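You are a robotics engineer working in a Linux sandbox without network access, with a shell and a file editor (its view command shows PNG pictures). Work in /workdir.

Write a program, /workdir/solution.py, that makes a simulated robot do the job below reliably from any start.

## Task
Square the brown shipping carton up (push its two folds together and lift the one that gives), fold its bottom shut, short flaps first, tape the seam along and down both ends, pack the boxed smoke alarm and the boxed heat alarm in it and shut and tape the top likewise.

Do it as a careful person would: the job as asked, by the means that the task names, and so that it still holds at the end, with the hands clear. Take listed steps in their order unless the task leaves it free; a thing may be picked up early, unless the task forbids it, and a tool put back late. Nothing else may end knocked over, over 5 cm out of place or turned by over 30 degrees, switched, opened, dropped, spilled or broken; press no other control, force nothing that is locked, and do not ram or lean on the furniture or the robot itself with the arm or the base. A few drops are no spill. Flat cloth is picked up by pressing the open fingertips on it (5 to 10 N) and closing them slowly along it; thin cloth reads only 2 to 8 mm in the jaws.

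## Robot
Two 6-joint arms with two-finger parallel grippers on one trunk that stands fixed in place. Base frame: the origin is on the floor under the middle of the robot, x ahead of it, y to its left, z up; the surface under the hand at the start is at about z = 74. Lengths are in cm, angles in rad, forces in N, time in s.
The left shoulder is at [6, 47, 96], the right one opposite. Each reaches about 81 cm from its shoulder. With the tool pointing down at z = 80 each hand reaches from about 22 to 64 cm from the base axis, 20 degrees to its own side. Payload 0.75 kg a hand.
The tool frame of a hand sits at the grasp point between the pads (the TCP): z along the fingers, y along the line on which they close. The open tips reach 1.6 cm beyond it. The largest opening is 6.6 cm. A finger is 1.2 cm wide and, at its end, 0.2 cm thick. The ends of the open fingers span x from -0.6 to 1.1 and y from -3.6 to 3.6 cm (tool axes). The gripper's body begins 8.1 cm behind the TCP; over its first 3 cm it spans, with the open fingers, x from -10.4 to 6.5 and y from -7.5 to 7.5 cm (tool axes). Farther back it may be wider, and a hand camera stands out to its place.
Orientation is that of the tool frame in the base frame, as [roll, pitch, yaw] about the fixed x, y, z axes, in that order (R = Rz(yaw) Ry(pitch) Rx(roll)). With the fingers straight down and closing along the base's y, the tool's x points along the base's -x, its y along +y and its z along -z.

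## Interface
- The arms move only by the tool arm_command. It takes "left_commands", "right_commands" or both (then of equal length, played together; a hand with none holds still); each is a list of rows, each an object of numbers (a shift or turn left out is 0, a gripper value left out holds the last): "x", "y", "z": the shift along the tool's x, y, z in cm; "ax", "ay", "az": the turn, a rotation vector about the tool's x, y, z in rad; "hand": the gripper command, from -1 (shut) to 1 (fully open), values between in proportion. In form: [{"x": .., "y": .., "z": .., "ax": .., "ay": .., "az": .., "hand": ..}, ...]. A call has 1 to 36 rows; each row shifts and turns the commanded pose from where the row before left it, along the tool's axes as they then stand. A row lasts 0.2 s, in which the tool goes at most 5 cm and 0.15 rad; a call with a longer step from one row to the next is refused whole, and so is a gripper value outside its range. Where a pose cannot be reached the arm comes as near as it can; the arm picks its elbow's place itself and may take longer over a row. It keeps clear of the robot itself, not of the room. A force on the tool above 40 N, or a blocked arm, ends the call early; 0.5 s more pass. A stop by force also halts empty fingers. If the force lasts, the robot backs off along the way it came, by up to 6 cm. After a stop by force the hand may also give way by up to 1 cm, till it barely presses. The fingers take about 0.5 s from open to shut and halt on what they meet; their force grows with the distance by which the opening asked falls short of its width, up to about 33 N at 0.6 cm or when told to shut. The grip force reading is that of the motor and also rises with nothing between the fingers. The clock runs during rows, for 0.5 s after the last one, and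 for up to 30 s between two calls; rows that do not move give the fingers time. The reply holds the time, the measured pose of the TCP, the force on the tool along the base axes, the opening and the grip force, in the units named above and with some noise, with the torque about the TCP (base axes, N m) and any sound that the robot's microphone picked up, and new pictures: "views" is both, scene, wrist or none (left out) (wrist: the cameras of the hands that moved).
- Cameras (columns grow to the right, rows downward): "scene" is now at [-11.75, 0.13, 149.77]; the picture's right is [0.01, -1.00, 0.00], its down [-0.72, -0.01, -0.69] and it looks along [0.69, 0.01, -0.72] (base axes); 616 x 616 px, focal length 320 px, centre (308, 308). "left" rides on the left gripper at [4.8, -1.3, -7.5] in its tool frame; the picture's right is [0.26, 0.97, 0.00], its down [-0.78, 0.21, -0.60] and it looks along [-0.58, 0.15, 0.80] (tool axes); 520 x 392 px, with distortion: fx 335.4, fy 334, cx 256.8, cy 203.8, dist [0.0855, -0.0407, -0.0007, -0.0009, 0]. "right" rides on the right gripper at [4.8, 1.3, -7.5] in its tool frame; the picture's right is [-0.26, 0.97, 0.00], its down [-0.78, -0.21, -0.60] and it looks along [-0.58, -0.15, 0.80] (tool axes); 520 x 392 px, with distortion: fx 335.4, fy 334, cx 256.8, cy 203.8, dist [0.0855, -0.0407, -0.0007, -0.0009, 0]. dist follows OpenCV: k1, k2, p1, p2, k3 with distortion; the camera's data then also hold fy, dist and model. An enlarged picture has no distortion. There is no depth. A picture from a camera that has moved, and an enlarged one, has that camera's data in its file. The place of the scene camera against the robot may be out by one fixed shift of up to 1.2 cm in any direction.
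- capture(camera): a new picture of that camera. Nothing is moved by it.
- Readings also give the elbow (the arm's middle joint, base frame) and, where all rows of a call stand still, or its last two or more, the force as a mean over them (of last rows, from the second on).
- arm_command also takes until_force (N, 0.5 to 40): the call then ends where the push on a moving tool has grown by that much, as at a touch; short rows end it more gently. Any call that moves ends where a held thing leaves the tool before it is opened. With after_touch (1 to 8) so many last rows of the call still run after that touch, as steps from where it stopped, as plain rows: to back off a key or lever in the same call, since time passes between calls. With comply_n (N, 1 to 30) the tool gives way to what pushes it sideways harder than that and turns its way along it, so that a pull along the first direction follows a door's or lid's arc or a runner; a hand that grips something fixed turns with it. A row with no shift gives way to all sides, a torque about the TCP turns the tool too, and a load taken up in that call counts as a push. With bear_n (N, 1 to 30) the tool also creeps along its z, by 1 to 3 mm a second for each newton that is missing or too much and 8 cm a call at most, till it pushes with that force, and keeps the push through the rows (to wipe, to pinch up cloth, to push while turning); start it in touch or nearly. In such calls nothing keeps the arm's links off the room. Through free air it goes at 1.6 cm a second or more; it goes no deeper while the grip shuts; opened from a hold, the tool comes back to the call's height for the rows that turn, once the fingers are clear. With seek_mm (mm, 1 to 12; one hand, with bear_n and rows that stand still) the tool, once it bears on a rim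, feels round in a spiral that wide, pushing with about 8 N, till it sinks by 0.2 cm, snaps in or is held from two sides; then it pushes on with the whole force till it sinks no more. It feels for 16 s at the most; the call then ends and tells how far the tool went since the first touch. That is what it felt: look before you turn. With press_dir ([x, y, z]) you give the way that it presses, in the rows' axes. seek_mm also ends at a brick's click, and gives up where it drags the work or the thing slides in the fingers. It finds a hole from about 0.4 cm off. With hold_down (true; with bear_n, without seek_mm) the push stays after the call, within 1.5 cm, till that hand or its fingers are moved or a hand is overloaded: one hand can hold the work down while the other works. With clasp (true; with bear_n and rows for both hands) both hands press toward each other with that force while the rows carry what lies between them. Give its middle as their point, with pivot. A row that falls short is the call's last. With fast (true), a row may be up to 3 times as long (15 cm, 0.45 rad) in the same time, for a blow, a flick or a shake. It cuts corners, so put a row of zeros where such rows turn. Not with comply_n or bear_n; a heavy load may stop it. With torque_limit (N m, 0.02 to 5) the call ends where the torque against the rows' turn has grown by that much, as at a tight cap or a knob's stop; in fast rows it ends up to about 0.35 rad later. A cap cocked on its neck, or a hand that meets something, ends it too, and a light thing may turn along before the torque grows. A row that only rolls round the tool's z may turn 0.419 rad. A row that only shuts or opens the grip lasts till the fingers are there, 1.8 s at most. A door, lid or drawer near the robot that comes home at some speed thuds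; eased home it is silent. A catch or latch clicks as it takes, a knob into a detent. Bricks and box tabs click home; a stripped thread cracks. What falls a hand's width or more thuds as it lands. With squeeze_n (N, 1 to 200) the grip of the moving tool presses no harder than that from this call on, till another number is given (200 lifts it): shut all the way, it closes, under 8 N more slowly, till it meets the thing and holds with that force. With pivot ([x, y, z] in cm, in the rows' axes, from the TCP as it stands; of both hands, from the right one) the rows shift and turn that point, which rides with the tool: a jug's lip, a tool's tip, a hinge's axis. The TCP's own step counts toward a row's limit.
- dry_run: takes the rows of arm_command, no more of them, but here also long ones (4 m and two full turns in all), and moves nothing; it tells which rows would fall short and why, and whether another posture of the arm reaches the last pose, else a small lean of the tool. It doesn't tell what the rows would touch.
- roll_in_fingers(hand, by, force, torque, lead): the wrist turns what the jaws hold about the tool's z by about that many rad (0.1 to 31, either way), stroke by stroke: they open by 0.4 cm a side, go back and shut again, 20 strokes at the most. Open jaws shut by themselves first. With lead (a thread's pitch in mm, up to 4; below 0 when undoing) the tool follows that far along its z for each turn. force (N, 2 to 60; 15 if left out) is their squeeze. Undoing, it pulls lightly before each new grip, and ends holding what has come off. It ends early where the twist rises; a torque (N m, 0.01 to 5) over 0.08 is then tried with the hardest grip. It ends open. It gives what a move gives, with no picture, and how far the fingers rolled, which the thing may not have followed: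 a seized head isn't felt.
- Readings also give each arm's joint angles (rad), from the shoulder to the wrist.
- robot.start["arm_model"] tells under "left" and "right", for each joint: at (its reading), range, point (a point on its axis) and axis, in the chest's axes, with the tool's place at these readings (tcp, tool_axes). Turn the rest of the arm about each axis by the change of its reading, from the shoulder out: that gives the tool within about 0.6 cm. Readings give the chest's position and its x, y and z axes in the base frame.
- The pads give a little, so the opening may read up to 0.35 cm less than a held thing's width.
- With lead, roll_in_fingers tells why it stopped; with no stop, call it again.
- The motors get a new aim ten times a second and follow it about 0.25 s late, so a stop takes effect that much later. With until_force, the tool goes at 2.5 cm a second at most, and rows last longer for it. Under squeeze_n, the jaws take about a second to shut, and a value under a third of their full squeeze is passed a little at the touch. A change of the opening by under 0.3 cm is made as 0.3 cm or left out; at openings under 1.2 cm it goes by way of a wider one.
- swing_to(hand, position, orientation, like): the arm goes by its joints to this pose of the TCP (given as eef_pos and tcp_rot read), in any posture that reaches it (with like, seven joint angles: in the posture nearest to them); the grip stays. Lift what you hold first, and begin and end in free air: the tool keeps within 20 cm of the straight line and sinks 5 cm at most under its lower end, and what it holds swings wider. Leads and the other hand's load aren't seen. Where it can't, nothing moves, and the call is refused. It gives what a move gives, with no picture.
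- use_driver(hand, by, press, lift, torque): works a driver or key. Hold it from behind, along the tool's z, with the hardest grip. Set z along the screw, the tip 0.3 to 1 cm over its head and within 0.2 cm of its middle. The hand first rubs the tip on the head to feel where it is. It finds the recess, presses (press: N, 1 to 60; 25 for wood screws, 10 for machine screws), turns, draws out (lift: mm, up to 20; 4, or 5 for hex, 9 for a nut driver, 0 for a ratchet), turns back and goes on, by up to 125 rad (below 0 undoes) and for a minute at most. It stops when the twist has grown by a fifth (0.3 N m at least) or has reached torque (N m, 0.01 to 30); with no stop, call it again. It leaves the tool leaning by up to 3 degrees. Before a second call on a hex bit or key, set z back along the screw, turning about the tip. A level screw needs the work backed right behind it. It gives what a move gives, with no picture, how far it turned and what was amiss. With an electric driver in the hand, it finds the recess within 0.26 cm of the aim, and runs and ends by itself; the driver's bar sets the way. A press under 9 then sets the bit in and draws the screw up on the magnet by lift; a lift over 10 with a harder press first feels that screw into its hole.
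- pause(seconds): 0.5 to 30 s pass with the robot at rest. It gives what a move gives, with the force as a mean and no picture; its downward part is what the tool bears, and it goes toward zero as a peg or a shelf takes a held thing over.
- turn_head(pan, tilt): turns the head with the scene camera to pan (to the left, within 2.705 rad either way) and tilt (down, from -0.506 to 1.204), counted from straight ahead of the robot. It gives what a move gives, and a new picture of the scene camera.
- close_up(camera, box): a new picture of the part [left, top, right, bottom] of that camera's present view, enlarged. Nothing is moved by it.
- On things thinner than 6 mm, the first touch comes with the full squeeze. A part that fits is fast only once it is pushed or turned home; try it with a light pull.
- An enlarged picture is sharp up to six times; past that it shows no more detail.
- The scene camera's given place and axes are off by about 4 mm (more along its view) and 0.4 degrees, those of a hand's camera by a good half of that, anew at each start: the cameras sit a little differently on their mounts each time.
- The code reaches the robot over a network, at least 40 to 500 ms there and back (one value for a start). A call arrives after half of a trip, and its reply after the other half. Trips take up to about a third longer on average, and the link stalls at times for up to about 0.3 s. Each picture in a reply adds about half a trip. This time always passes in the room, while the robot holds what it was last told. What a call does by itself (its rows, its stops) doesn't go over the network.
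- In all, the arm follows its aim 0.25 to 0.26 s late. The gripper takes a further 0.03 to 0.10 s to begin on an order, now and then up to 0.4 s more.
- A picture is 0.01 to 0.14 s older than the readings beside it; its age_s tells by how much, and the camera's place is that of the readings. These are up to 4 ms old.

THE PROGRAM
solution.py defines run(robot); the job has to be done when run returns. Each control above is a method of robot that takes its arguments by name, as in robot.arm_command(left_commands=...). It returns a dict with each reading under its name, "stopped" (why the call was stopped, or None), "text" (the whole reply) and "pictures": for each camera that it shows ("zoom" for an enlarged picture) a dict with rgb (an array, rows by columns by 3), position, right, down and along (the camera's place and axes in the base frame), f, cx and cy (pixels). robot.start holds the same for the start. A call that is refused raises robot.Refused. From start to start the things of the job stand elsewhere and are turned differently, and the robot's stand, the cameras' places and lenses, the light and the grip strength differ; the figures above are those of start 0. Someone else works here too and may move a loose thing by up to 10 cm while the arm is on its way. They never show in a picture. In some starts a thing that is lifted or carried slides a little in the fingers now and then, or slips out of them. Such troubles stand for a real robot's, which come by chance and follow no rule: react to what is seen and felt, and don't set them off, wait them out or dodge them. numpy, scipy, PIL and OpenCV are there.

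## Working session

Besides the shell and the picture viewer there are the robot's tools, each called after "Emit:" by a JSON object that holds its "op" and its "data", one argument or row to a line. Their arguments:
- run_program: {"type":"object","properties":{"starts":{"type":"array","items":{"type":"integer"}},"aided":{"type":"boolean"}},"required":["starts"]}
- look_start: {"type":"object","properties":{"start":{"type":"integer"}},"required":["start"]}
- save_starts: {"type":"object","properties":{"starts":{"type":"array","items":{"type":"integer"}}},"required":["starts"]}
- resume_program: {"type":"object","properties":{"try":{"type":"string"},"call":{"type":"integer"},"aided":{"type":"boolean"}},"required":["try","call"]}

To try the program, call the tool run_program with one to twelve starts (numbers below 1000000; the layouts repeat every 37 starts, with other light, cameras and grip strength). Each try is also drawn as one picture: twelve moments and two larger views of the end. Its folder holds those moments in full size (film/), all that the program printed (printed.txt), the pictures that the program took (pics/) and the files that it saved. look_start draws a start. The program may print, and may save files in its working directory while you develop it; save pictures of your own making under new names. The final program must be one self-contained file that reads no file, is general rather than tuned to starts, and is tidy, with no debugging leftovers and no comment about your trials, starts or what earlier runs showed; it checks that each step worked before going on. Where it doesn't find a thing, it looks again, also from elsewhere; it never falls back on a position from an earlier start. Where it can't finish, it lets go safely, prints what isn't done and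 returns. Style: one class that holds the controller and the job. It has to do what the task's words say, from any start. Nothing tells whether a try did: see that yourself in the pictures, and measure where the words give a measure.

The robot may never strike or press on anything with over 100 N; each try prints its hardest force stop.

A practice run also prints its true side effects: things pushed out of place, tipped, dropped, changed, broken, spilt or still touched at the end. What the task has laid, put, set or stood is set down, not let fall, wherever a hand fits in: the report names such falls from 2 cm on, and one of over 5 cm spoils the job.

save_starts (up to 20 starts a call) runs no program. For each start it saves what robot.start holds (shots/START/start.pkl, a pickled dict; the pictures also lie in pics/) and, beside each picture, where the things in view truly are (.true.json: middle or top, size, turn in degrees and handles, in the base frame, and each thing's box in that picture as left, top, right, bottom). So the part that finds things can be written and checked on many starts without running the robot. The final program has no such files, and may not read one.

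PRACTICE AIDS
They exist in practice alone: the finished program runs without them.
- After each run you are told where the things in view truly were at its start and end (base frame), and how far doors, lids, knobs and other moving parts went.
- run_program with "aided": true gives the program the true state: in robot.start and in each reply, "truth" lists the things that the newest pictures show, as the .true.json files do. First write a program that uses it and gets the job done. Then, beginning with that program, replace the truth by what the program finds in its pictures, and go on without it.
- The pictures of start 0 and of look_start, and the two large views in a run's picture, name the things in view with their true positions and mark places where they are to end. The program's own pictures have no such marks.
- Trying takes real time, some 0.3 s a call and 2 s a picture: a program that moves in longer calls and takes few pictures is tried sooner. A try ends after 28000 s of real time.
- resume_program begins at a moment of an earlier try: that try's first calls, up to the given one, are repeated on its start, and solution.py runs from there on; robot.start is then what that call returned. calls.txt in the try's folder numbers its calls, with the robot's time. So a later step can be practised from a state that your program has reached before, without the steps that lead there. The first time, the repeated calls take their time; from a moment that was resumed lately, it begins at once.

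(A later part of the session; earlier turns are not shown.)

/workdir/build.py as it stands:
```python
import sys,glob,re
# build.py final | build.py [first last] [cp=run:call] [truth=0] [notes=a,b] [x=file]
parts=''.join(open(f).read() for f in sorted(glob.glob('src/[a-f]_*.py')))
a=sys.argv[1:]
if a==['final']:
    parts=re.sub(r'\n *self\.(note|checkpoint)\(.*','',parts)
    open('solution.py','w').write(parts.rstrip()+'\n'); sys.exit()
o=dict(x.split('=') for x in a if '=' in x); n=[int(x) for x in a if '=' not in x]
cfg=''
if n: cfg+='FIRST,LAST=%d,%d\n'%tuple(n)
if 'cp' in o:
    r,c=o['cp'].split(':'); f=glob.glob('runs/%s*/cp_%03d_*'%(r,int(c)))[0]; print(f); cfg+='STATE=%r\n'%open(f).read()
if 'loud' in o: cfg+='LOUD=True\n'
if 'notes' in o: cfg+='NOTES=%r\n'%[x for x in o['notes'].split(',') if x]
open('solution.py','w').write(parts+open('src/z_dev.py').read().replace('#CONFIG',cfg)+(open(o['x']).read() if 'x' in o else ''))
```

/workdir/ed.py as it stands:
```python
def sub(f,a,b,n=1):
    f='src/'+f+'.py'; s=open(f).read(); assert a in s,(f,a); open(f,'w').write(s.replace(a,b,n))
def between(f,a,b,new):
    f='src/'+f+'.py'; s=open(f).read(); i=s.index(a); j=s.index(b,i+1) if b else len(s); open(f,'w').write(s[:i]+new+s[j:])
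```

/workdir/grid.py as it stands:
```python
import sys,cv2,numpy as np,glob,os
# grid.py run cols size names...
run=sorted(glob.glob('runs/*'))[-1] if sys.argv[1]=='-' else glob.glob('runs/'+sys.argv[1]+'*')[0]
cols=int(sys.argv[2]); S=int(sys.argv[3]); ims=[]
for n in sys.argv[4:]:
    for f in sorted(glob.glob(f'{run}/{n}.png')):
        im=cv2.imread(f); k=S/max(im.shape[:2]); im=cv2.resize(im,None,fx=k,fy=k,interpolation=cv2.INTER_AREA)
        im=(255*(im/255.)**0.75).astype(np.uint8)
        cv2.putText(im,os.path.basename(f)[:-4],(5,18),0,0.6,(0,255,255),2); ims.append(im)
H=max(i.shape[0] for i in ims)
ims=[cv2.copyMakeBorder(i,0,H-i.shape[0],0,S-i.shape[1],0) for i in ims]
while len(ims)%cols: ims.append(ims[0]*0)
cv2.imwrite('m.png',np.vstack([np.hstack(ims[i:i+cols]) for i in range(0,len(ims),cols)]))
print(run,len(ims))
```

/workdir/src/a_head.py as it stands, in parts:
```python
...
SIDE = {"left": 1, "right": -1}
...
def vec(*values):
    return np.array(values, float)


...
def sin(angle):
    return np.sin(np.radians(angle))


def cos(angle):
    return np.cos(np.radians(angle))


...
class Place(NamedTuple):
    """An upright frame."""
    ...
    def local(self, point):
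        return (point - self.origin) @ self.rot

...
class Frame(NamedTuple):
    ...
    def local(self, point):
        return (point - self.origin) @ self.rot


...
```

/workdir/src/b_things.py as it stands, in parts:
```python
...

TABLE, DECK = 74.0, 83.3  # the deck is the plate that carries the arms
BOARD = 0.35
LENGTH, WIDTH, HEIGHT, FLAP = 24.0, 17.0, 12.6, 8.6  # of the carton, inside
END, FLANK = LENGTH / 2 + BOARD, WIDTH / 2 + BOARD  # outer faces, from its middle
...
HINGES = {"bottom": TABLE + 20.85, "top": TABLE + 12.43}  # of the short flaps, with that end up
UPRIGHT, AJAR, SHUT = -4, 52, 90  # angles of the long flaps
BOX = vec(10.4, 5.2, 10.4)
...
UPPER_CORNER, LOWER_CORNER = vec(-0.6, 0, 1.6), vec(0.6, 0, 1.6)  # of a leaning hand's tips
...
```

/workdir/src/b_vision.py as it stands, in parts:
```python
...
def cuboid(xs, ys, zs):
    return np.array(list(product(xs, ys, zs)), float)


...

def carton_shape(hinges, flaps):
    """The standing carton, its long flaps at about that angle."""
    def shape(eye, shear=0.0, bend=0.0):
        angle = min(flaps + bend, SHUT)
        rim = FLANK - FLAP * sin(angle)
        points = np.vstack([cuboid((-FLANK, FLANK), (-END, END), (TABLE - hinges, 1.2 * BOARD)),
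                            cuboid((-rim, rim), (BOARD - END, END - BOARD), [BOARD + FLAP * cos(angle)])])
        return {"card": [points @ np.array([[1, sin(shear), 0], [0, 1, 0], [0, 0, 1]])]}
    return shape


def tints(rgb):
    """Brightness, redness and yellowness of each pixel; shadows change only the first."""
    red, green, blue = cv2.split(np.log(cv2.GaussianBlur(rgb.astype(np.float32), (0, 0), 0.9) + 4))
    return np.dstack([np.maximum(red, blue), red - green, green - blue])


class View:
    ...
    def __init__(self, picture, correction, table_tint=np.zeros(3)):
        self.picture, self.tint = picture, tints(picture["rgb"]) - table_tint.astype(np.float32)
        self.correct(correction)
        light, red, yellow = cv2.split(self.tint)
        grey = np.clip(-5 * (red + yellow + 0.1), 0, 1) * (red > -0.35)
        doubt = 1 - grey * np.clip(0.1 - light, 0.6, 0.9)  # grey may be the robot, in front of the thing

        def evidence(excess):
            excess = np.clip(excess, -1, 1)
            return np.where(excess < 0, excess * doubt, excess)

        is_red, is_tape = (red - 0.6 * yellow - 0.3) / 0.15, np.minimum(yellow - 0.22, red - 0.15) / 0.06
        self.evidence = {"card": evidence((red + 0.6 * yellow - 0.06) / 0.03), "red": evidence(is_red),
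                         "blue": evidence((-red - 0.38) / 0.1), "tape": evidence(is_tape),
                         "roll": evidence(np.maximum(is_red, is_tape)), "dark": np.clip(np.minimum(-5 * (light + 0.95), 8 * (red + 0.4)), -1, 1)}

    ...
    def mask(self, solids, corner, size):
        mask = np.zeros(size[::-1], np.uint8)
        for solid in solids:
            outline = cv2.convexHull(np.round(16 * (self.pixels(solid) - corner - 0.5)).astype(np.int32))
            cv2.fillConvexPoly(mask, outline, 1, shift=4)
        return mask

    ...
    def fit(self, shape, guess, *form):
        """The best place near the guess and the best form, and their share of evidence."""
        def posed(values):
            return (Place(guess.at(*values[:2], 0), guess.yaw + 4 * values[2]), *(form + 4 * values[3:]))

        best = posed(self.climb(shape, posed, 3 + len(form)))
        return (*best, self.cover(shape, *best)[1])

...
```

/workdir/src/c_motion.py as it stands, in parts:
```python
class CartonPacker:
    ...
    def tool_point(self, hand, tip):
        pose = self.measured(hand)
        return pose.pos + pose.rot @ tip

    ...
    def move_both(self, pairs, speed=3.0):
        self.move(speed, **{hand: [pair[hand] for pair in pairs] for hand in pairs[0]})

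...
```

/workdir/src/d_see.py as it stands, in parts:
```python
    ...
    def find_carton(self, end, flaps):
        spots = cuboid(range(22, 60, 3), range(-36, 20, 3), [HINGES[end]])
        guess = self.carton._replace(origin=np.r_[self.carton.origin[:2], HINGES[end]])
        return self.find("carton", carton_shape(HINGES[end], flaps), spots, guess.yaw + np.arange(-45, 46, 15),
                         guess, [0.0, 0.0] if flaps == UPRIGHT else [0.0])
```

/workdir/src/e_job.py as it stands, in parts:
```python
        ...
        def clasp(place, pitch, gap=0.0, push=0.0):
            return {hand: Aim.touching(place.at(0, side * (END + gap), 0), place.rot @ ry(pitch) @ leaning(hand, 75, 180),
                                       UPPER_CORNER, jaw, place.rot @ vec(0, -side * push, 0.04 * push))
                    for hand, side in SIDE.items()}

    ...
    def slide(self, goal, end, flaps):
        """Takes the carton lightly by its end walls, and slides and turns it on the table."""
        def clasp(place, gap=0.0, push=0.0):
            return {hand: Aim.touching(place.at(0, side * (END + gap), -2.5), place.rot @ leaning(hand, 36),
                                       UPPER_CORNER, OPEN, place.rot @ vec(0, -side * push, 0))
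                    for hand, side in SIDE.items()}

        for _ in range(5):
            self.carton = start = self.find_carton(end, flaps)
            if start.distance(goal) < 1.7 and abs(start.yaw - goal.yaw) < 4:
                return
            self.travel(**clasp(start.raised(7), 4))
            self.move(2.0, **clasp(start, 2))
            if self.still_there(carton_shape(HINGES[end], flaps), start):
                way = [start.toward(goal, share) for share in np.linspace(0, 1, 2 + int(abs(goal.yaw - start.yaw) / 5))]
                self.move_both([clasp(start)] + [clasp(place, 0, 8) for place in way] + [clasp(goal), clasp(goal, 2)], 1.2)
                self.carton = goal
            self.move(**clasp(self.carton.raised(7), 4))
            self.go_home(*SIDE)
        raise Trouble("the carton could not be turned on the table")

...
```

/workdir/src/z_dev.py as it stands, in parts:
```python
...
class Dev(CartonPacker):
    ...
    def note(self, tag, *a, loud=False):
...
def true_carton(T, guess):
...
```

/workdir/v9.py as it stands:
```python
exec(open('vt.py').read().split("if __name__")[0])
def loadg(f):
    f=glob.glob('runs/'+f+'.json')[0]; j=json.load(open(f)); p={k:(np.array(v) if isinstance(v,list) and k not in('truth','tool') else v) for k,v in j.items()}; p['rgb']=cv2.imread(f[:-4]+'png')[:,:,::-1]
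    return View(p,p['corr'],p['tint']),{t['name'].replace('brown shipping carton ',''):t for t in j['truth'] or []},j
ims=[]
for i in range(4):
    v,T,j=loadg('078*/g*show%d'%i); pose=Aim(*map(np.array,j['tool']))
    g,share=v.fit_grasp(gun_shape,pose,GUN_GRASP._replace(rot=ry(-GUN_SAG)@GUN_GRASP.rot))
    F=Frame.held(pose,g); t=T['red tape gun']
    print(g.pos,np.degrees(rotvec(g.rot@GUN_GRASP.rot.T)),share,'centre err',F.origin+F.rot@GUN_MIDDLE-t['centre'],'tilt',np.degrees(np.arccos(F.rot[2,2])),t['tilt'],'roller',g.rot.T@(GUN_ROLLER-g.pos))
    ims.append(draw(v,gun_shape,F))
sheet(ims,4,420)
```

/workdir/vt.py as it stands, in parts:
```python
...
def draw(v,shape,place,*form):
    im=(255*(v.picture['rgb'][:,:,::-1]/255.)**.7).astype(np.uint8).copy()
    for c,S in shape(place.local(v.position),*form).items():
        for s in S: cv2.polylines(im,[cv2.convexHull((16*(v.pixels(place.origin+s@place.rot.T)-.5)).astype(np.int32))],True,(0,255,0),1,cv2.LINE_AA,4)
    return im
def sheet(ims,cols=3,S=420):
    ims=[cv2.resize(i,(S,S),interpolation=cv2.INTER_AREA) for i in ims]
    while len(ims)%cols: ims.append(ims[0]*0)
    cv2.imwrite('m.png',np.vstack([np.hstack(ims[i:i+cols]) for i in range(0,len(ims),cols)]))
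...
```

```bash
cd /workdir && cat runs/083_start5/log.txt | cut -c1-220; ls runs/083_start5; python3 grid.py 083 3 500 'g*carton' 'g*still' | tail -1
```

```text
== 152 t=300 4 folding the bottom shut
154 seen carton (38.4 -6.9 94.8|1) 0.92  ERR 0.14 0.62 1.2 | (38.2 -7.5 88.9|0) wall 88 B 0 -0 0 0 T - -0 - -
157 short  
160 released  
163 wedge [ 4.64  5.03 -0.25]  | (38.4 -7.4 88.9|1) wall 89 B 93 95 0 0 T 0 -0 0 1
168 pinched [0.25]  
173 let go  
175 long [-3.86  3.98  2.8 ]  | (38.5 -7.4 88.9|1) wall 89 B 93 96 67 1 T 0 -0 0 2
178 long shut [-3.25  4.08  0.93]  | (38.7 -7.4 88.9|1) wall 88 B 90 90 88 -1 T 0 -0 -0 3
182 pinched [0.27]  
187 let go  
189 long [ 3.34 -4.65  2.74]  | (38.3 -7.4 88.9|-0) wall 88 B 90 90 90 69 T 0 -0 1 0
191 long shut [ 2.91 -4.62  0.67]  | (38.2 -7.4 88.9|-0) wall 88 B 90 90 90 90 T 0 -0 2 -0
194 folded  | (38.0 -7.5 88.9|-2) wall 89 B 88 88 52 47 T - -0 - -
== 194 t=395 5 taping the bottom
195 seen carton (38.0 -7.4 94.8|-1) 0.91  ERR 0.05 0.11 1.1 | (38.0 -7.5 88.9|-2) wall 89 B 88 88 52 47 T - -0 - -
198 still (38.0 -7.4 94.8|-1) (38.0 -7.0 94.8|-1) 542.44 556.37 0.88  
202 seen carton (36.0 -20.1 94.8|50) 0.84  ERR 2.30 -1.26 4.1 | (33.8 -18.8 88.9|46) wall 90 B 88 87 51 47 T - -0 0 -
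204 seen carton (35.3 -19.5 94.8|49) 0.85  ERR 1.56 -0.67 3.0 | (33.8 -18.8 88.9|46) wall 90 B 88 87 51 47 T - -0 0 -
207 still (35.3 -19.5 94.8|49) (34.4 -18.8 94.8|48) 347.88 353.00 0.57  
211 seen carton (36.0 -20.1 94.8|52) 0.85  ERR 2.14 -1.13 3.0 | (33.9 -18.9 88.9|49) wall 90 B 88 87 51 47 T 0 -0 0 1
213 seen carton (36.3 -20.3 94.8|52) 0.84  ERR 2.40 -1.32 3.3 | (33.9 -18.9 88.9|49) wall 90 B 88 87 51 47 T 0 -0 0 1
216 still (36.3 -20.3 94.8|52) (34.5 -19.9 94.8|51) 291.30 309.12 0.48  
220 seen carton (37.3 -16.4 94.8|51) 0.86  ERR 1.02 -0.31 2.6 | (36.3 -16.1 88.9|49) wall 90 B 87 87 50 46 T - 0 -0 -
223 still (37.3 -16.4 94.8|51) (36.6 -15.9 94.8|50) 368.53 372.93 0.60  
227 seen carton (37.2 -16.6 94.8|51) 0.85  ERR 1.07 -0.35 2.7 | (36.1 -16.3 88.9|49) wall 90 B 87 87 50 46 T - 0 -0 -
230 still (37.2 -16.6 94.8|51) (36.4 -16.1 94.8|50) 363.63 368.65 0.59  
FAILED Trouble('the carton could not be turned on the table') ['<lambda>:1316', 'tape:1279', 'slide:1040']
234 failed  | (35.8 -16.6 88.9|49) wall 90 B 87 87 50 46 T - 0 -0 -
calls.txt
cp_152_4_folding_the_bottom_shut.b64
cp_194_5_taping_the_bottom.b64
film
film.png
g154_carton.json
g154_carton.png
g163_wedge.json
g163_wedge.png
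g175_long.json
g175_long.png
g178_long_shut.json
g178_long_shut.png
g189_long.json
g189_long.png
g191_long_shut.json
g191_long_shut.png
g194_folded.json
g194_folded.png
g195_carton.json
g195_carton.png
g198_still.json
g198_still.png
g202_carton.json
g202_carton.png
g204_carton.json
g204_carton.png
g207_still.json
g207_still.png
g211_carton.json
g211_carton.png
g213_carton.json
g213_carton.png
g216_still.json
g216_still.png
g220_carton.json
g220_carton.png
g223_still.json
g223_still.png
g227_carton.json
g227_carton.png
g230_still.json
g230_still.png
g234_failed.json
g234_failed.png
log.txt
pics
printed.txt
solution.py
runs/083_start5 15
```

View /workdir/m.png

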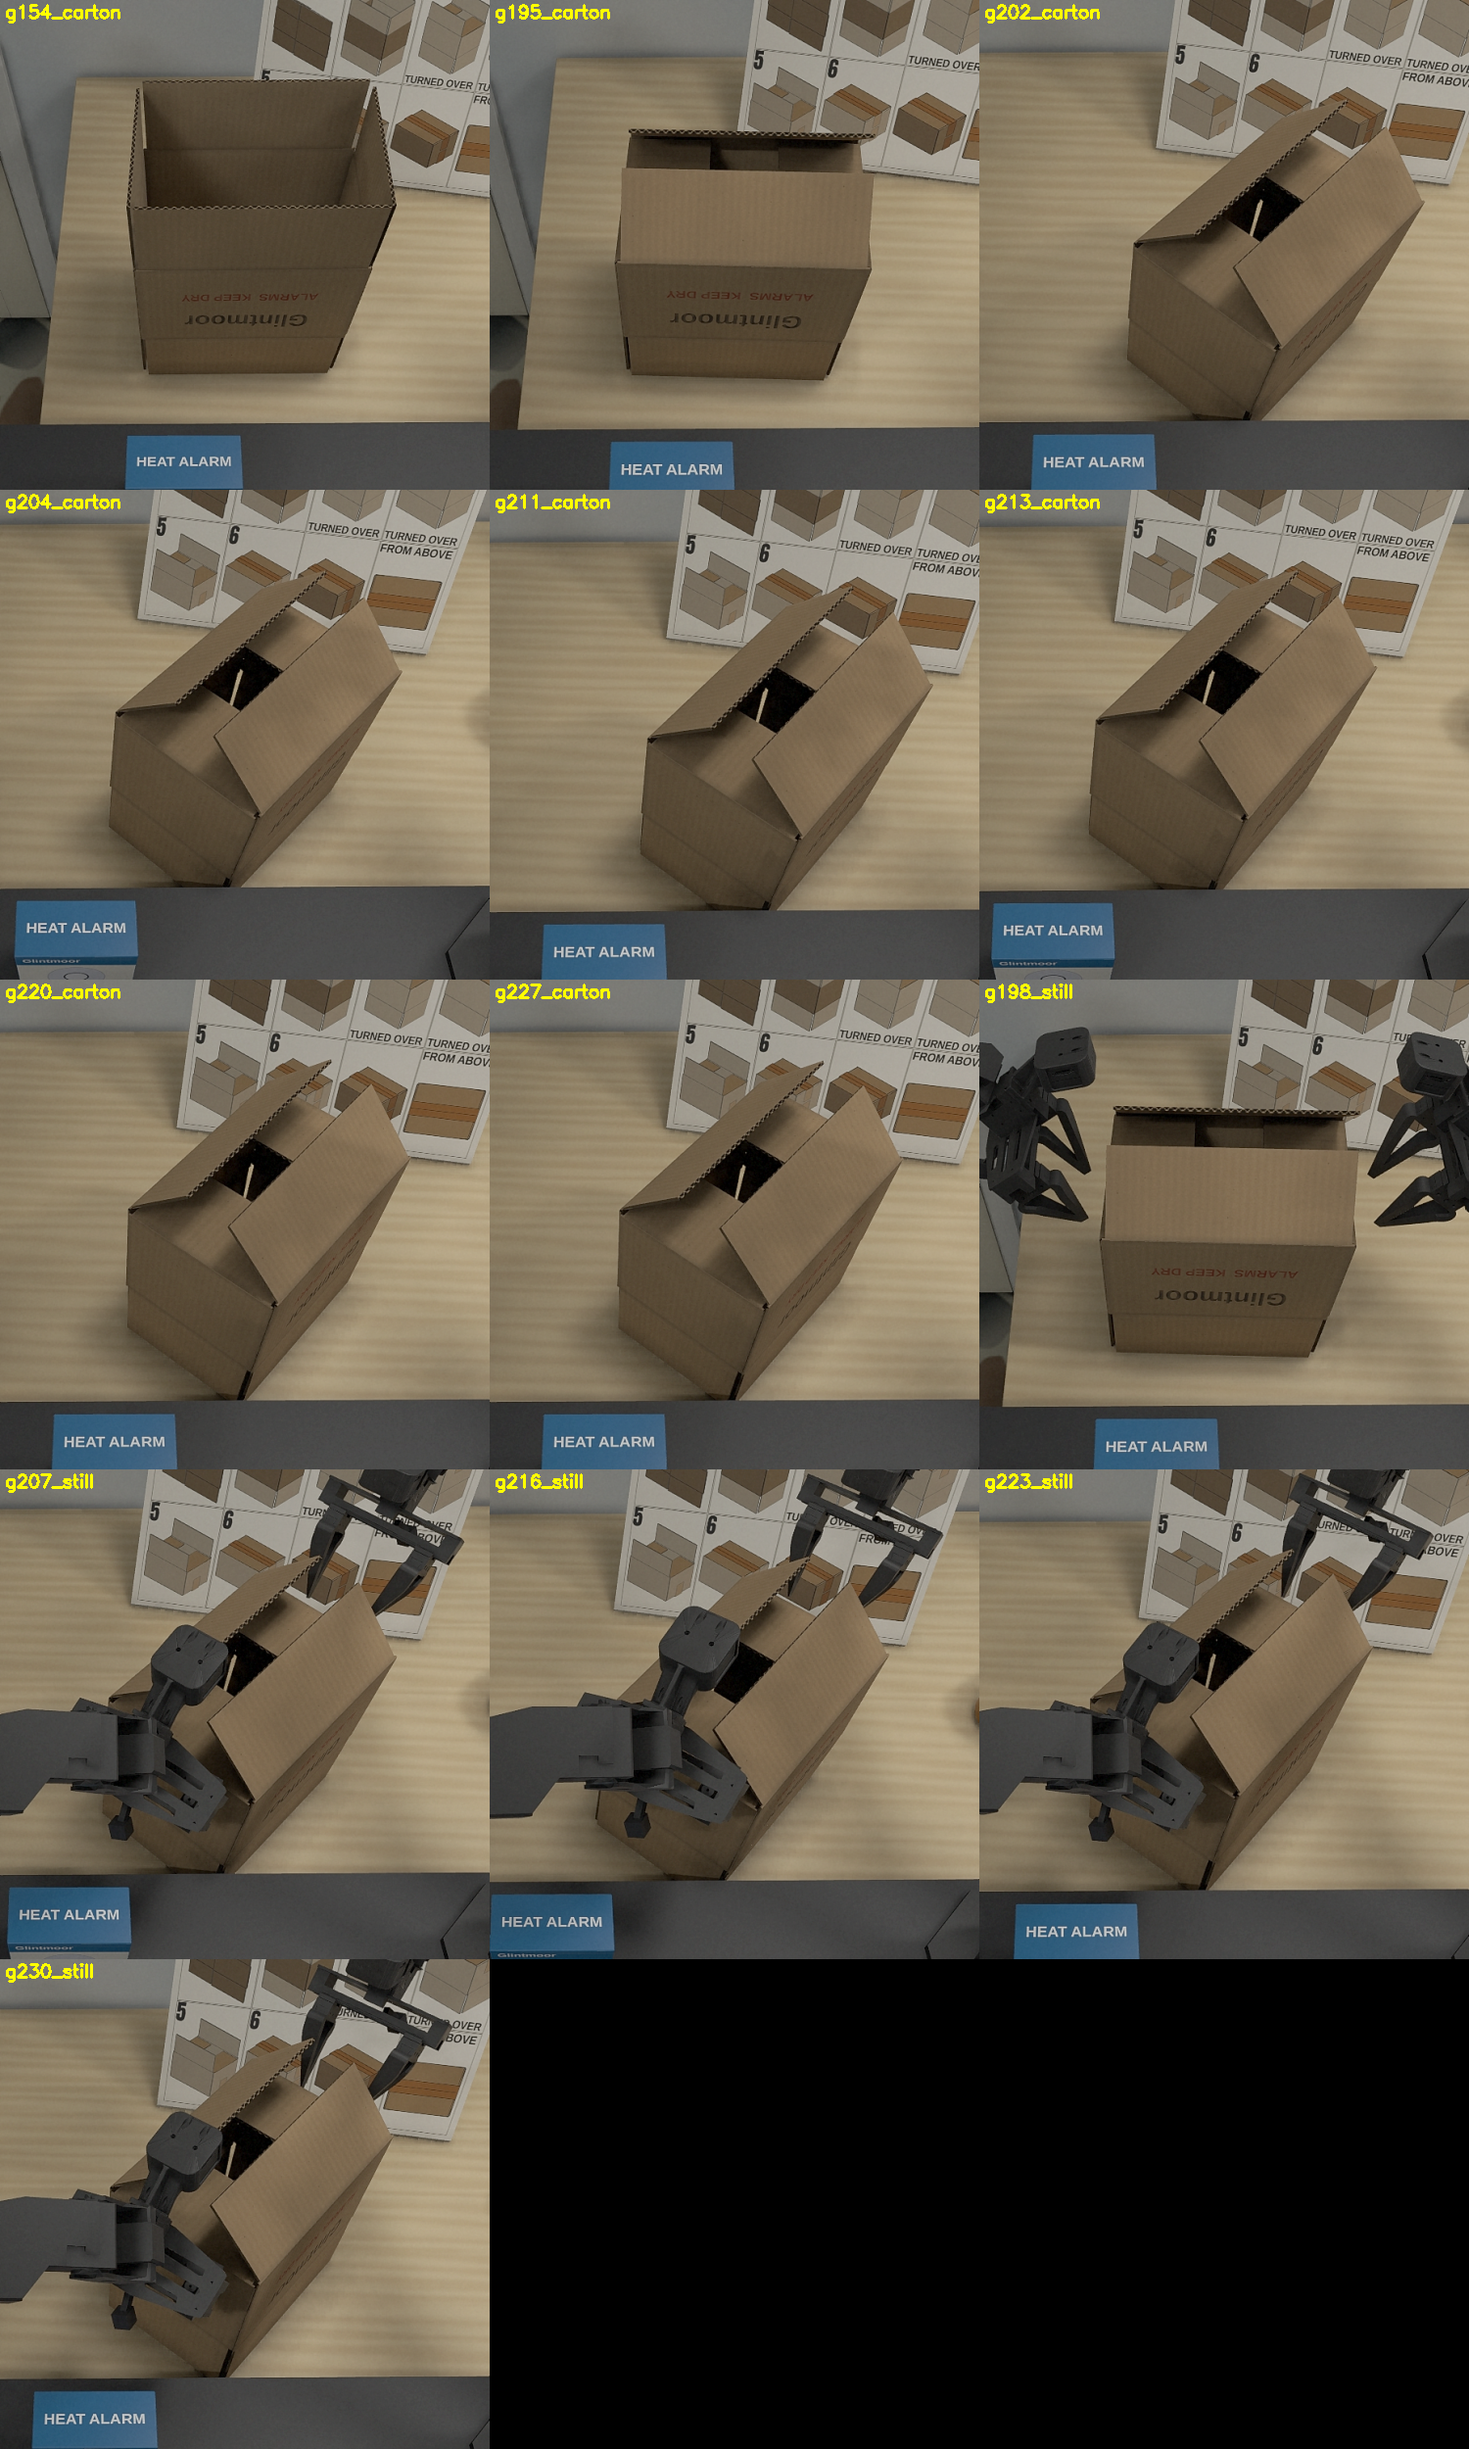

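```bash
cd /workdir && cat > /tmp/p.py <<'E'
import sys; sys.path.insert(0,'/workdir')
from ed import *
between('b_vision','def carton_shape','def tints','''def carton_shape(hinges, flaps):
    """The standing carton, its long flaps at about that angle."""
    def shape(eye, shear=0.0, near=0.0, far=0.0):
        solids = [cuboid((-FLANK, FLANK), (-END, END), (TABLE - hinges, BOARD))]
        for side, angle in ((-1, min(flaps + near, SHUT)), (1, min(flaps + far, SHUT))):
            solids.append(np.array([(side * (FLANK - r * sin(angle)), y, 1.2 * BOARD + r * cos(angle))
                                    for r in (0, FLAP) for y in (BOARD - END, END - BOARD)]))
        if flaps == UPRIGHT:
            solids += [cuboid((-WIDTH / 2, WIDTH / 2), [y], (0, FLAP)) for y in (-END, END)]
        return {"card": [solid @ np.array([[1, sin(shear), 0], [0, 1, 0], [0, 0, 1]]) for solid in solids]}
    return shape


''')
sub('d_see','guess, [0.0, 0.0] if flaps == UPRIGHT else [0.0])','guess, [0.0] if flaps == SHUT else [0.0] * 3)')
E
cp src/b_vision.py /tmp/b_vision_old.py; python3 /tmp/p.py; cat vt.py | head -60; cat v12.py
```

```text
# offline vision test on old snapshots
import json,glob,sys,time
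exec(''.join(open(f).read() for f in sorted(glob.glob('src/[ab]_*.py'))))
np.set_printoptions(precision=2,suppress=True,linewidth=170)
exec(open('src/z_dev.py').read().split('def true_carton')[1].join(['def true_carton','']).split('def run')[0])
def load(f,ref=vec(4.73,.122,.282),corr=np.zeros(6)):
    f=glob.glob('runs/'+f+'.json')[0]; j=json.load(open(f)); p={k:(np.array(v) if isinstance(v,list) and k!='truth' else v) for k,v in j.items()}; p['rgb']=cv2.imread(f[:-4]+'png')[:,:,::-1]
    return View(p,corr,ref),{t['name'].replace('brown shipping carton ',''):t for t in j['truth'] or []}
def draw(v,shape,place,*form):
    im=(255*(v.picture['rgb'][:,:,::-1]/255.)**.7).astype(np.uint8).copy()
    for c,S in shape(place.local(v.position),*form).items():
        for s in S: cv2.polylines(im,[cv2.convexHull((16*(v.pixels(place.origin+s@place.rot.T)-.5)).astype(np.int32))],True,(0,255,0),1,cv2.LINE_AA,4)
    return im
def sheet(ims,cols=3,S=420):
    ims=[cv2.resize(i,(S,S),interpolation=cv2.INTER_AREA) for i in ims]
    while len(ims)%cols: ims.append(ims[0]*0)
    cv2.imwrite('m.png',np.vstack([np.hstack(ims[i:i+cols]) for i in range(0,len(ims),cols)]))
if __name__=='__main__':
    ims=[]
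    def rep(n,v,shape,g,*form):
        t=time.time(); r=v.fit(shape,Place(g.origin+vec(1.5,-2,0),g.yaw+6),*form); print(n,r[0].origin-g.origin,round(r[0].yaw-g.yaw,1),np.array(r[1:]),'%.2fs'%(time.time()-t)); ims.append(draw(v,shape,*r[:-1]))
    for f in('057*/g051_flat','057*/g067_flat'):
        v,T=load(f); t=T['inside']; p=Place(vec(*t['top'][:2],TABLE),t['yaw']+90); rep(f,v,flat_shape,Place(p.at(5.7,-8.5,0),p.yaw))
    for f in('057*/g090_tube','057*/g102_tube'):
        v,T=load(f); t=T['inside']; p=Place(vec(*t['top'][:2],TABLE),t['yaw']+90); a=T['left wall']['now'] if 'left wall' in T else 180-T['back wall']['now']; print(a); rep(f,v,tube_shape,Place(p.at(5.7,12,0),p.yaw),a+7)
    for f,e,sh,y in(('060*/g115_bottom_open','bottom',0,0),('060*/g153_bottom_shut','bottom',1,0),('060*/g160_bottom_shut','bottom',1,50),('062*/g386_end','top',1,50),('062*/g289_top_open','top',0,0)):
        v,T=load(f); p=true_carton(T,Place(vec(38,-8,90),y)); rep(f,v,carton_shape(HINGES[e],sh),Place(np.r_[p.origin[:2],HINGES[e]],p.yaw))
    v,T=load('060*/g169_gun'); t=T['red tape gun']; rep('gun',v,gun_shape,Place(vec(*t['centre'][:2],TABLE),t['yaw']))
    for f in glob.glob('runs/061*/g*box.json'):
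        v,T=load(f[5:-5])
        if v.picture['f']>400:
            n=min(BOXES,key=lambda n:np.linalg.norm(v.pixels(np.array(T['boxed '+n]['centre']))-308)); t=T['boxed '+n]; rep(n,v,box_shape(BOXES[n]),Place(vec(*t['centre'][:2],t['foot_top_z'][0]),t['yaw']))
    sheet(ims,4,320)
exec(open('v9.py').read().split("ims=[]")[0])
v,T,j=loadg('081*/g267_carton'); p=Place(np.array(j['place'][:3]),j['place'][3])
zs=np.arange(1,-8,-.5)
print(zs); print(v.sample(v.evidence['tape'],np.array([p.at(0,END,z) for z in zs])).round(1))
xs=np.arange(-4,4.1,.5)
for y in(-10,0,10): print(v.sample(v.evidence['tape'],np.array([p.at(x,y,.55) for x in xs])).round(1))
print(v.sample(v.tint,np.array([p.at(0,0,.55),p.at(5,0,.55),p.at(0,END,-3),p.at(5,END,-3)])))
```

```bash
cd /workdir && cat v9.py | head -12; cat > vc.py <<'E'
exec(open('v9.py').read().split("ims=[]")[0])
ims=[]
fs=sorted(sum([glob.glob('runs/%s*/g*_carton.json'%r) for r in sys.argv[1:]],[]))
for f in fs:
    v,T,j=loadg(f[5:-5]); p=Place(np.array(j['place'][:3]),j['place'][3]); t=true_carton(T,p); t=Place(np.r_[t.origin[:2],p.origin[2]],t.yaw)
    end='bottom' if p.origin[2]>90 else 'top'
    a=np.mean([T[n]['now'] for n in ('front %s flap'%end,'back %s flap'%end) if n in T])
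    fl=min((UPRIGHT,AJAR,SHUT),key=lambda x:abs(x-a)); sh=carton_shape(p.origin[2],fl)
    t0=time.time(); r=v.fit(sh,Place(t.origin+vec(1,-1,0),t.yaw+3),*([0.] if fl==SHUT else [0.]*3))
    print(f[5:-12],end,fl,t.local(r[0].origin)[:2],'%.1f'%(r[0].yaw-t.yaw),np.array(r[1:]),'old',t.local(p.origin)[:2],'%.1f'%(p.yaw-t.yaw),'%.1fs'%(time.time()-t0)); ims.append(draw(v,sh,*r[:-1]))
sheet(ims[::max(1,len(ims)//8)][:8],4,370)
E
python3 vc.py 081 083
```

```text
exec(open('vt.py').read().split("if __name__")[0])
def loadg(f):
    f=glob.glob('runs/'+f+'.json')[0]; j=json.load(open(f)); p={k:(np.array(v) if isinstance(v,list) and k not in('truth','tool') else v) for k,v in j.items()}; p['rgb']=cv2.imread(f[:-4]+'png')[:,:,::-1]
    return View(p,p['corr'],p['tint']),{t['name'].replace('brown shipping carton ',''):t for t in j['truth'] or []},j
ims=[]
for i in range(4):
    v,T,j=loadg('078*/g*show%d'%i); pose=Aim(*map(np.array,j['tool']))
    g,share=v.fit_grasp(gun_shape,pose,GUN_GRASP._replace(rot=ry(-GUN_SAG)@GUN_GRASP.rot))
    F=Frame.held(pose,g); t=T['red tape gun']
    print(g.pos,np.degrees(rotvec(g.rot@GUN_GRASP.rot.T)),share,'centre err',F.origin+F.rot@GUN_MIDDLE-t['centre'],'tilt',np.degrees(np.arccos(F.rot[2,2])),t['tilt'],'roller',g.rot.T@(GUN_ROLLER-g.pos))
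    ims.append(draw(v,gun_shape,F))
sheet(ims,4,420)
081_start5/g204 bottom 90 [0.22 0.53] 0.5 [-5.29  0.62] old [0.23 0.53] 0.6 0.1s
081_start5/g212 bottom 90 [0.36 0.34] 0.4 [-4.35  0.7 ] old [0.35 0.32] 0.4 0.1s
081_start5/g267 bottom 90 [0.53 0.11] 0.4 [-4.68  0.95] old [0.5  0.09] 0.8 0.1s
081_start5/g272 bottom 90 [-0.64  0.57] 0.3 [-2.98  0.84] old [-0.65  0.57] 0.5 0.1s
081_start5/g279 bottom 90 [-0.33  0.49] 0.4 [-2.87  0.96] old [-0.34  0.5 ] 0.4 0.1s
081_start5/g299 top -4 [0.07 0.52] 0.3 [2.36 3.2  6.15 0.9 ] old [-0.08  0.53] 0.7 0.1s
081_start5/g325 top -4 [0.03 0.53] 0.5 [1.91 4.62 5.83 0.81] old [-0.03  0.54] 0.7 0.1s
081_start5/g348 top -4 [0.09 0.52] 0.4 [2.16 5.91 6.14 0.84] old [-0.05  0.53] 0.6 0.1s
083_start5/g154 bottom -4 [0.41 0.34] 1.9 [-3.42  0.28 11.14  0.92] old [0.14 0.62] 1.2 0.1s
083_start5/g195 bottom 52 [0.12 0.4 ] 0.6 [-2.54 15.44 -2.25  0.94] old [0.04 0.11] 1.1 0.1s
083_start5/g202 bottom 52 [ 0.45 -0.3 ] 1.7 [ 0.45 -8.57  6.01  0.87] old [ 0.7  -2.53] 4.1 0.1s
083_start5/g204 bottom 52 [ 0.83 -3.34] 4.2 [ 21.   -16.24   7.85   0.84] old [ 0.61 -1.58] 3.0 0.1s
083_start5/g211 bottom 52 [ 0.57 -1.54] 1.9 [  7.51 -14.57   5.64   0.86] old [ 0.55 -2.35] 3.0 0.1s
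083_start5/g213 bottom 52 [ 0.5  -1.38] 1.8 [  5.83 -14.36   6.89   0.86] old [ 0.57 -2.68] 3.3 0.1s
083_start5/g220 bottom 52 [0.31 0.14] 1.6 [-1.72 -5.89  2.39  0.9 ] old [ 0.44 -0.97] 2.6 0.1s
083_start5/g227 bottom 52 [0.36 0.05] 1.4 [-0.48 -7.01  0.54  0.89] old [ 0.45 -1.04] 2.7 0.1s
```

View /workdir/m.png

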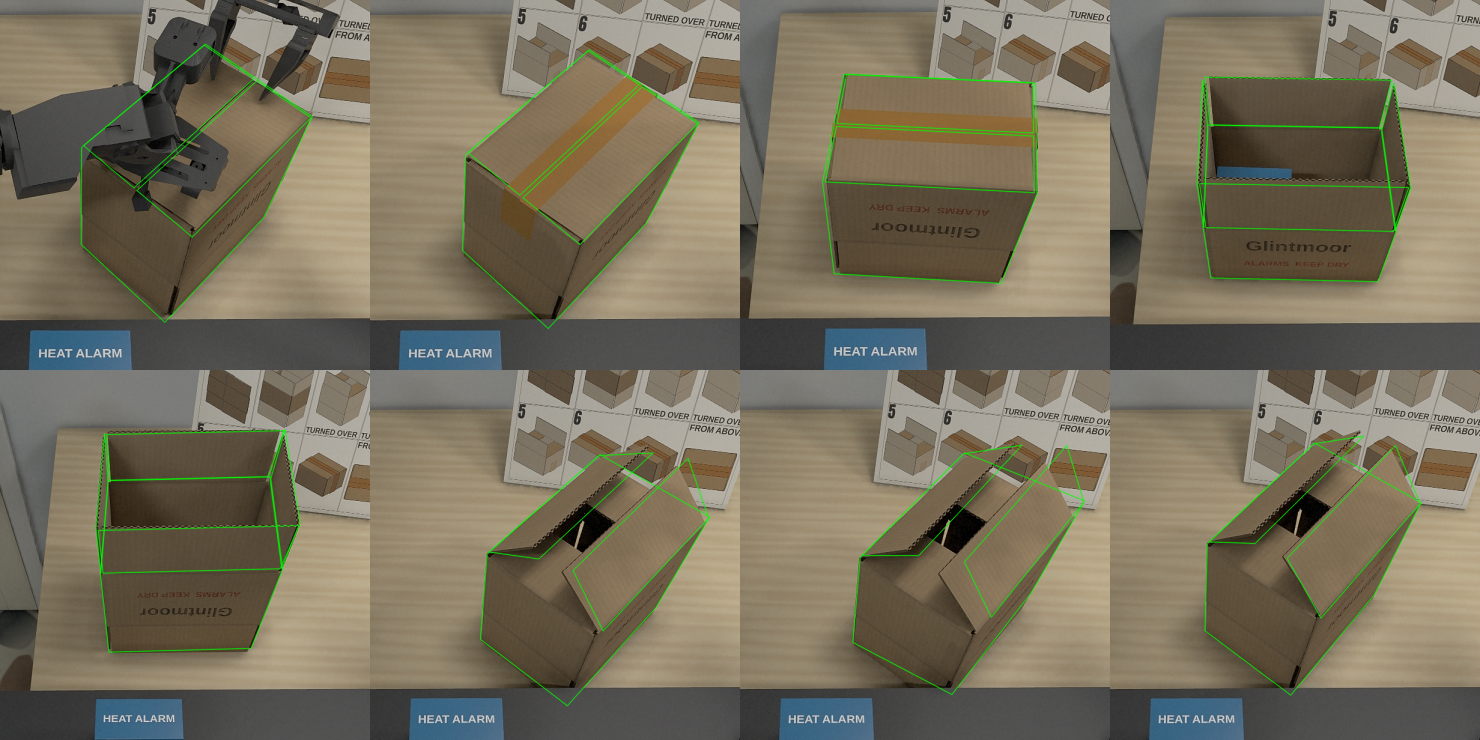

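```bash
cd /workdir && cat > /tmp/p.py <<'E'
import sys; sys.path.insert(0,'/workdir')
from ed import *
sub('b_vision','''        doubt = 1 - grey * np.clip(0.1 - light, 0.6, 0.9)  # grey may be the robot, in front of the thing
''','''        doubt = 1 - grey * np.clip(0.1 - light, 0.6, 0.9)  # grey may be the robot, in front of the thing
        deck = self.mask([cuboid((0, DECK_EDGE), (-70, 70), [DECK])], 0, light.shape[::-1])
''')
sub('b_vision','''self.evidence = {"card": evidence((red + 0.6 * yellow - 0.06) / 0.03), "red": evidence(is_red),''','''self.evidence = {"card": np.maximum(evidence((red + 0.6 * yellow - 0.06) / 0.03), deck - 1.0), "red": evidence(is_red),''')
sub('b_things','TABLE, DECK = 74.0, 83.3  # the deck is the plate that carries the arms','TABLE, DECK, DECK_EDGE = 74.0, 83.3, 18.3  # the deck is the plate that carries the arms')
E
python3 /tmp/p.py; python3 vc.py 081 083
```

```text
081_start5/g204 bottom 90 [0.24 0.55] 0.4 [-4.85  0.62] old [0.23 0.53] 0.6 0.1s
081_start5/g212 bottom 90 [0.33 0.35] 0.5 [-4.97  0.7 ] old [0.35 0.32] 0.4 0.1s
081_start5/g267 bottom 90 [0.53 0.1 ] 0.5 [-4.65  0.95] old [0.5  0.09] 0.8 0.1s
081_start5/g272 bottom 90 [-0.64  0.57] 0.3 [-2.98  0.84] old [-0.65  0.57] 0.5 0.1s
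081_start5/g279 bottom 90 [-0.33  0.49] 0.4 [-2.87  0.96] old [-0.34  0.5 ] 0.4 0.1s
081_start5/g299 top -4 [0.07 0.52] 0.3 [2.36 3.2  6.15 0.9 ] old [-0.08  0.53] 0.7 0.1s
081_start5/g325 top -4 [0.03 0.53] 0.5 [1.91 4.62 5.83 0.81] old [-0.03  0.54] 0.7 0.1s
081_start5/g348 top -4 [0.09 0.52] 0.4 [2.16 5.91 6.14 0.84] old [-0.05  0.53] 0.6 0.1s
083_start5/g154 bottom -4 [0.41 0.34] 1.9 [-3.42  0.28 11.14  0.92] old [0.14 0.62] 1.2 0.1s
083_start5/g195 bottom 52 [0.12 0.4 ] 0.6 [-2.54 15.44 -2.25  0.94] old [0.04 0.11] 1.1 0.1s
083_start5/g202 bottom 52 [ 0.41 -0.26] 1.8 [ 0.52 -8.88  5.59  0.87] old [ 0.7  -2.53] 4.1 0.1s
083_start5/g204 bottom 52 [ 0.46 -0.34] 1.7 [ 0.78 -9.23  5.95  0.87] old [ 0.61 -1.58] 3.0 0.1s
083_start5/g211 bottom 52 [ 0.6  -2.69] 2.5 [ 14.68 -19.58   9.37   0.86] old [ 0.55 -2.35] 3.0 0.1s
083_start5/g213 bottom 52 [ 0.71 -3.58] 3.3 [ 23.68 -17.51  12.93   0.85] old [ 0.57 -2.68] 3.3 0.1s
083_start5/g220 bottom 52 [0.36 0.01] 1.5 [-1.29 -6.83  3.4   0.9 ] old [ 0.44 -0.97] 2.6 0.1s
083_start5/g227 bottom 52 [ 0.38 -0.2 ] 2.0 [ 1.28 -3.28  0.51  0.89] old [ 0.45 -1.04] 2.7 0.1s
```

```bash
cd /workdir && cat > /tmp/p.py <<'E'
import sys; sys.path.insert(0,'/workdir')
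from ed import *
between('b_vision','def carton_shape','def tints','''def carton_shape(hinges, flaps):
    """The standing carton, its long flaps at about that angle."""
    def shape(eye, shear=0.0, bend=0.0):
        angle = flaps + bend
        solids = [cuboid((-FLANK, FLANK), (-END, END), (TABLE - hinges, BOARD))]
        solids += [np.array([(side * (FLANK - r * sin(angle)), y, 1.2 * BOARD + r * cos(angle))
                             for r in (0, FLAP) for y in (BOARD - END, END - BOARD)]) for side in (-1, 1)]
        if flaps == UPRIGHT:
            solids = [np.vstack(solids)]
        return {"card": [solid @ np.array([[1, sin(shear), 0], [0, 1, 0], [0, 0, 1]]) for solid in solids]}
    return shape


''')
sub('d_see','guess, [0.0] if flaps == SHUT else [0.0] * 3)','guess, [0.0, 0.0] if flaps == UPRIGHT else [])')
sub('b_things','UPRIGHT, AJAR, SHUT = -4, 52, 90','UPRIGHT, AJAR, SHUT = -4, 49, 90')
E
python3 /tmp/p.py; sed -i 's/\*(\[0.\] if fl==SHUT else \[0.\]\*3)/*([0.,0.] if fl==UPRIGHT else [])/' vc.py; python3 vc.py 081 083
```

```text
081_start5/g204 bottom 90 [0.26 0.26] 1.5 [0.61] old [0.23 0.53] 0.6 0.0s
081_start5/g212 bottom 90 [0.34 0.16] 1.4 [0.68] old [0.35 0.32] 0.4 0.1s
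081_start5/g267 bottom 90 [ 0.42 -0.04] 1.9 [0.94] old [0.5  0.09] 0.8 0.0s
081_start5/g272 bottom 90 [-0.64  0.69] 0.2 [0.84] old [-0.65  0.57] 0.5 0.0s
081_start5/g279 bottom 90 [-0.34  0.48] 0.1 [0.96] old [-0.34  0.5 ] 0.4 0.0s
081_start5/g299 top -4 [-0.03  0.54] 0.7 [1.69 5.55 0.91] old [-0.08  0.53] 0.7 0.1s
081_start5/g325 top -4 [0.01 0.55] 0.4 [1.84 5.53 0.82] old [-0.03  0.54] 0.7 0.1s
081_start5/g348 top -4 [-0.    0.26] 0.4 [0.3  5.45 0.85] old [-0.05  0.53] 0.6 0.1s
083_start5/g154 bottom -4 [0.3  0.25] 1.8 [-3.83 10.46  0.93] old [0.14 0.62] 1.2 0.1s
083_start5/g195 bottom 49 [0.13 0.69] 0.1 [0.92] old [0.04 0.11] 1.1 0.0s
083_start5/g202 bottom 49 [ 0.42 -0.11] 1.6 [0.87] old [ 0.7  -2.53] 4.1 0.0s
083_start5/g204 bottom 49 [ 0.36 -0.11] 1.8 [0.88] old [ 0.61 -1.58] 3.0 0.0s
083_start5/g211 bottom 49 [ 0.39 -0.18] 1.4 [0.87] old [ 0.55 -2.35] 3.0 0.1s
083_start5/g213 bottom 49 [ 0.37 -0.08] 1.4 [0.87] old [ 0.57 -2.68] 3.3 0.0s
083_start5/g220 bottom 49 [0.3  0.04] 2.0 [0.9] old [ 0.44 -0.97] 2.6 0.0s
083_start5/g227 bottom 49 [ 0.33 -0.05] 1.9 [0.89] old [ 0.45 -1.04] 2.7 0.0s
```

```bash
cd /workdir && cat > /tmp/p.py <<'E'
import sys; sys.path.insert(0,'/workdir')
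from ed import *
sub('d_see','guess, [0.0, 0.0] if flaps == UPRIGHT else [])','guess, np.zeros({UPRIGHT: 2, AJAR: 0, SHUT: 1}[flaps]))')
sub('e_job','''                self.move_both([clasp(start)] + [clasp(place, 0, 8) for place in way] + [clasp(goal), clasp(goal, 2)], 1.2)
''','''                self.move_both([clasp(start), clasp(start, 0, 8)], 1.2)
                self.note("slide clasped", *[start.local(self.tool_point(hand, UPPER_CORNER)) for hand in SIDE])
                self.move_both([clasp(place, 0, 8) for place in way], 1.2)
                self.note("slide moved", *[goal.local(self.tool_point(hand, UPPER_CORNER)) for hand in SIDE])
                self.move_both([clasp(goal), clasp(goal, 2)], 1.2)
                self.note("slide free", *[goal.local(self.tool_point(hand, UPPER_CORNER)) for hand in SIDE])
''')
E
python3 /tmp/p.py; python3 build.py 5 10 cp=083_start5:194 notes=aloft,over,on,far,spread,wedge,long,held,folded,slide
```

```text
runs/083_start5/cp_194_5_taping_the_bottom.b64
```

Emit:
{"op": "resume_program", "data": {
  "try": "083_start5",
  "call": 194,
  "aided": true
}}

```text
start 5: the program ran to its end; ended at 509 s after 62 calls; force stops 0; side effects: sh smoke is still touched; sh heat is still touched; picture: runs/084_start5/film.png
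truly, at the start (base frame, cm): brown shipping carton middle [34.3, -24.0, 74.2], turned -62.0 degrees; boxed smoke alarm middle [30.8, 4.6, 79.2], turned 70.0 degrees; brown shipping carton inside top [29.3, -26.7, 82.8], turned -62.0 degrees; boxed heat alarm middle [48.6, 4.4, 79.2], turned 162.0 degrees; brown shipping carton back wall middle [42.3, -39.0, 75.2], turned to 178.0 degrees (shut 90.0, open 0.0); brown shipping carton back bottom flap middle [32.9, -44.0, 75.2], turned to 0.0 degrees (shut 90.0, open 0.0); brown shipping carton back top flap middle [51.7, -34.1, 75.2], turned to -0.0 degrees (shut 90.0, open 0.0); brown shipping carton left top flap middle [41.7, -16.1, 74.9], turned to 0.0 degrees (shut 90.0, open 0.0); red tape gun middle [42.4, -63.8, 76.9], turned 5.0 degrees; brown shipping carton left wall middle [32.7, -20.9, 74.9], turned to 2.0 degrees (shut 90.0, open 0.0); brown shipping carton front bottom flap middle [24.9, -29.0, 74.2], turned to 0.0 degrees (shut 90.0, open 0.0); brown shipping carton front top flap middle [43.7, -19.0, 74.2], turned to 0.0 degrees (shut 90.0, open 0.0); brown shipping carton left bottom flap middle [23.6, -25.7, 74.9], turned to 0.0 degrees (shut 90.0, open 0.0); carton leaflet middle [72.3, -32.0, 87.3], turned -100.0 degrees
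truly, at the end (base frame, cm): brown shipping carton middle [28.7, -25.0, 88.9], turned -41.0 degrees; boxed smoke alarm middle [-2.1, 0.2, 88.5], turned -91.0 degrees; brown shipping carton inside top [34.3, -18.4, 94.6], turned -41.0 degrees; boxed heat alarm middle [9.0, -0.1, 88.5], turned -90.0 degrees; brown shipping carton front bottom flap middle [30.8, -22.4, 98.0], turned to 50.1 degrees (shut 90.0, open 0.0); brown shipping carton right bottom flap middle [40.3, -23.5, 95.0], turned to 87.2 degrees (shut 90.0, open 0.0); brown shipping carton right wall middle [43.6, -26.3, 88.9], turned to 89.8 degrees (shut 90.0, open 0.0); brown shipping carton back bottom flap middle [38.0, -14.2, 98.2], turned to 46.3 degrees (shut 90.0, open 0.0); brown shipping carton left bottom flap middle [28.4, -13.3, 95.0], turned to 87.4 degrees (shut 90.0, open 0.0); brown shipping carton front top flap middle [28.7, -24.9, 78.3], turned to 0.5 degrees (shut 90.0, open 0.0); brown shipping carton left wall middle [25.1, -10.4, 88.9], turned to 89.8 degrees (shut 90.0, open 0.0); brown shipping carton back wall middle [40.0, -11.8, 88.9], turned to 90.2 degrees (shut 90.0, open 0.0); brown shipping carton right top flap middle [43.6, -26.4, 78.7], turned to -0.0 degrees (shut 90.0, open 0.0); red tape gun middle [42.4, -63.8, 76.9], turned 5.0 degrees
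truly, parts that move: brown shipping carton back wall turns from 90 (shut) to 0 (open) degrees: 178 at the start, 90.2 to 178 on the way, 90.2 at the end; brown shipping carton back bottom flap turns from 90 (shut) to 0 (open) degrees: 0 at the start, -3.8 to 90.3 on the way, 46.3 at the end; brown shipping carton back top flap turns from 90 (shut) to 0 (open) degrees: -0 at the start, -2.1 to 2.9 on the way, 1 at the end; brown shipping carton left top flap turns from 90 (shut) to 0 (open) degrees: 0 at the start, 0 to 0 on the way, 0 at the end; brown shipping carton left wall turns from 90 (shut) to 0 (open) degrees: 2 at the start, 2 to 89.8 on the way, 89.8 at the end; brown shipping carton front bottom flap turns from 90 (shut) to 0 (open) degrees: 0 at the start, -4.3 to 89.6 on the way, 50.1 at the end; brown shipping carton front top flap turns from 90 (shut) to 0 (open) degrees: 0 at the start, -0.5 to 2.8 on the way, 0.5 at the end; brown shipping carton left bottom flap turns from 90 (shut) to 0 (open) degrees: 0 at the start, 0 to 102.8 on the way, 87.4 at the end
FAILED Trouble('the carton could not be turned on the table') ['<lambda>:1324', 'tape:1287', 'slide:1048']
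256 failed  | (34.4 -18.4 88.9|49) wall 90 B 87 87 50 46 T - -0 0 -
```

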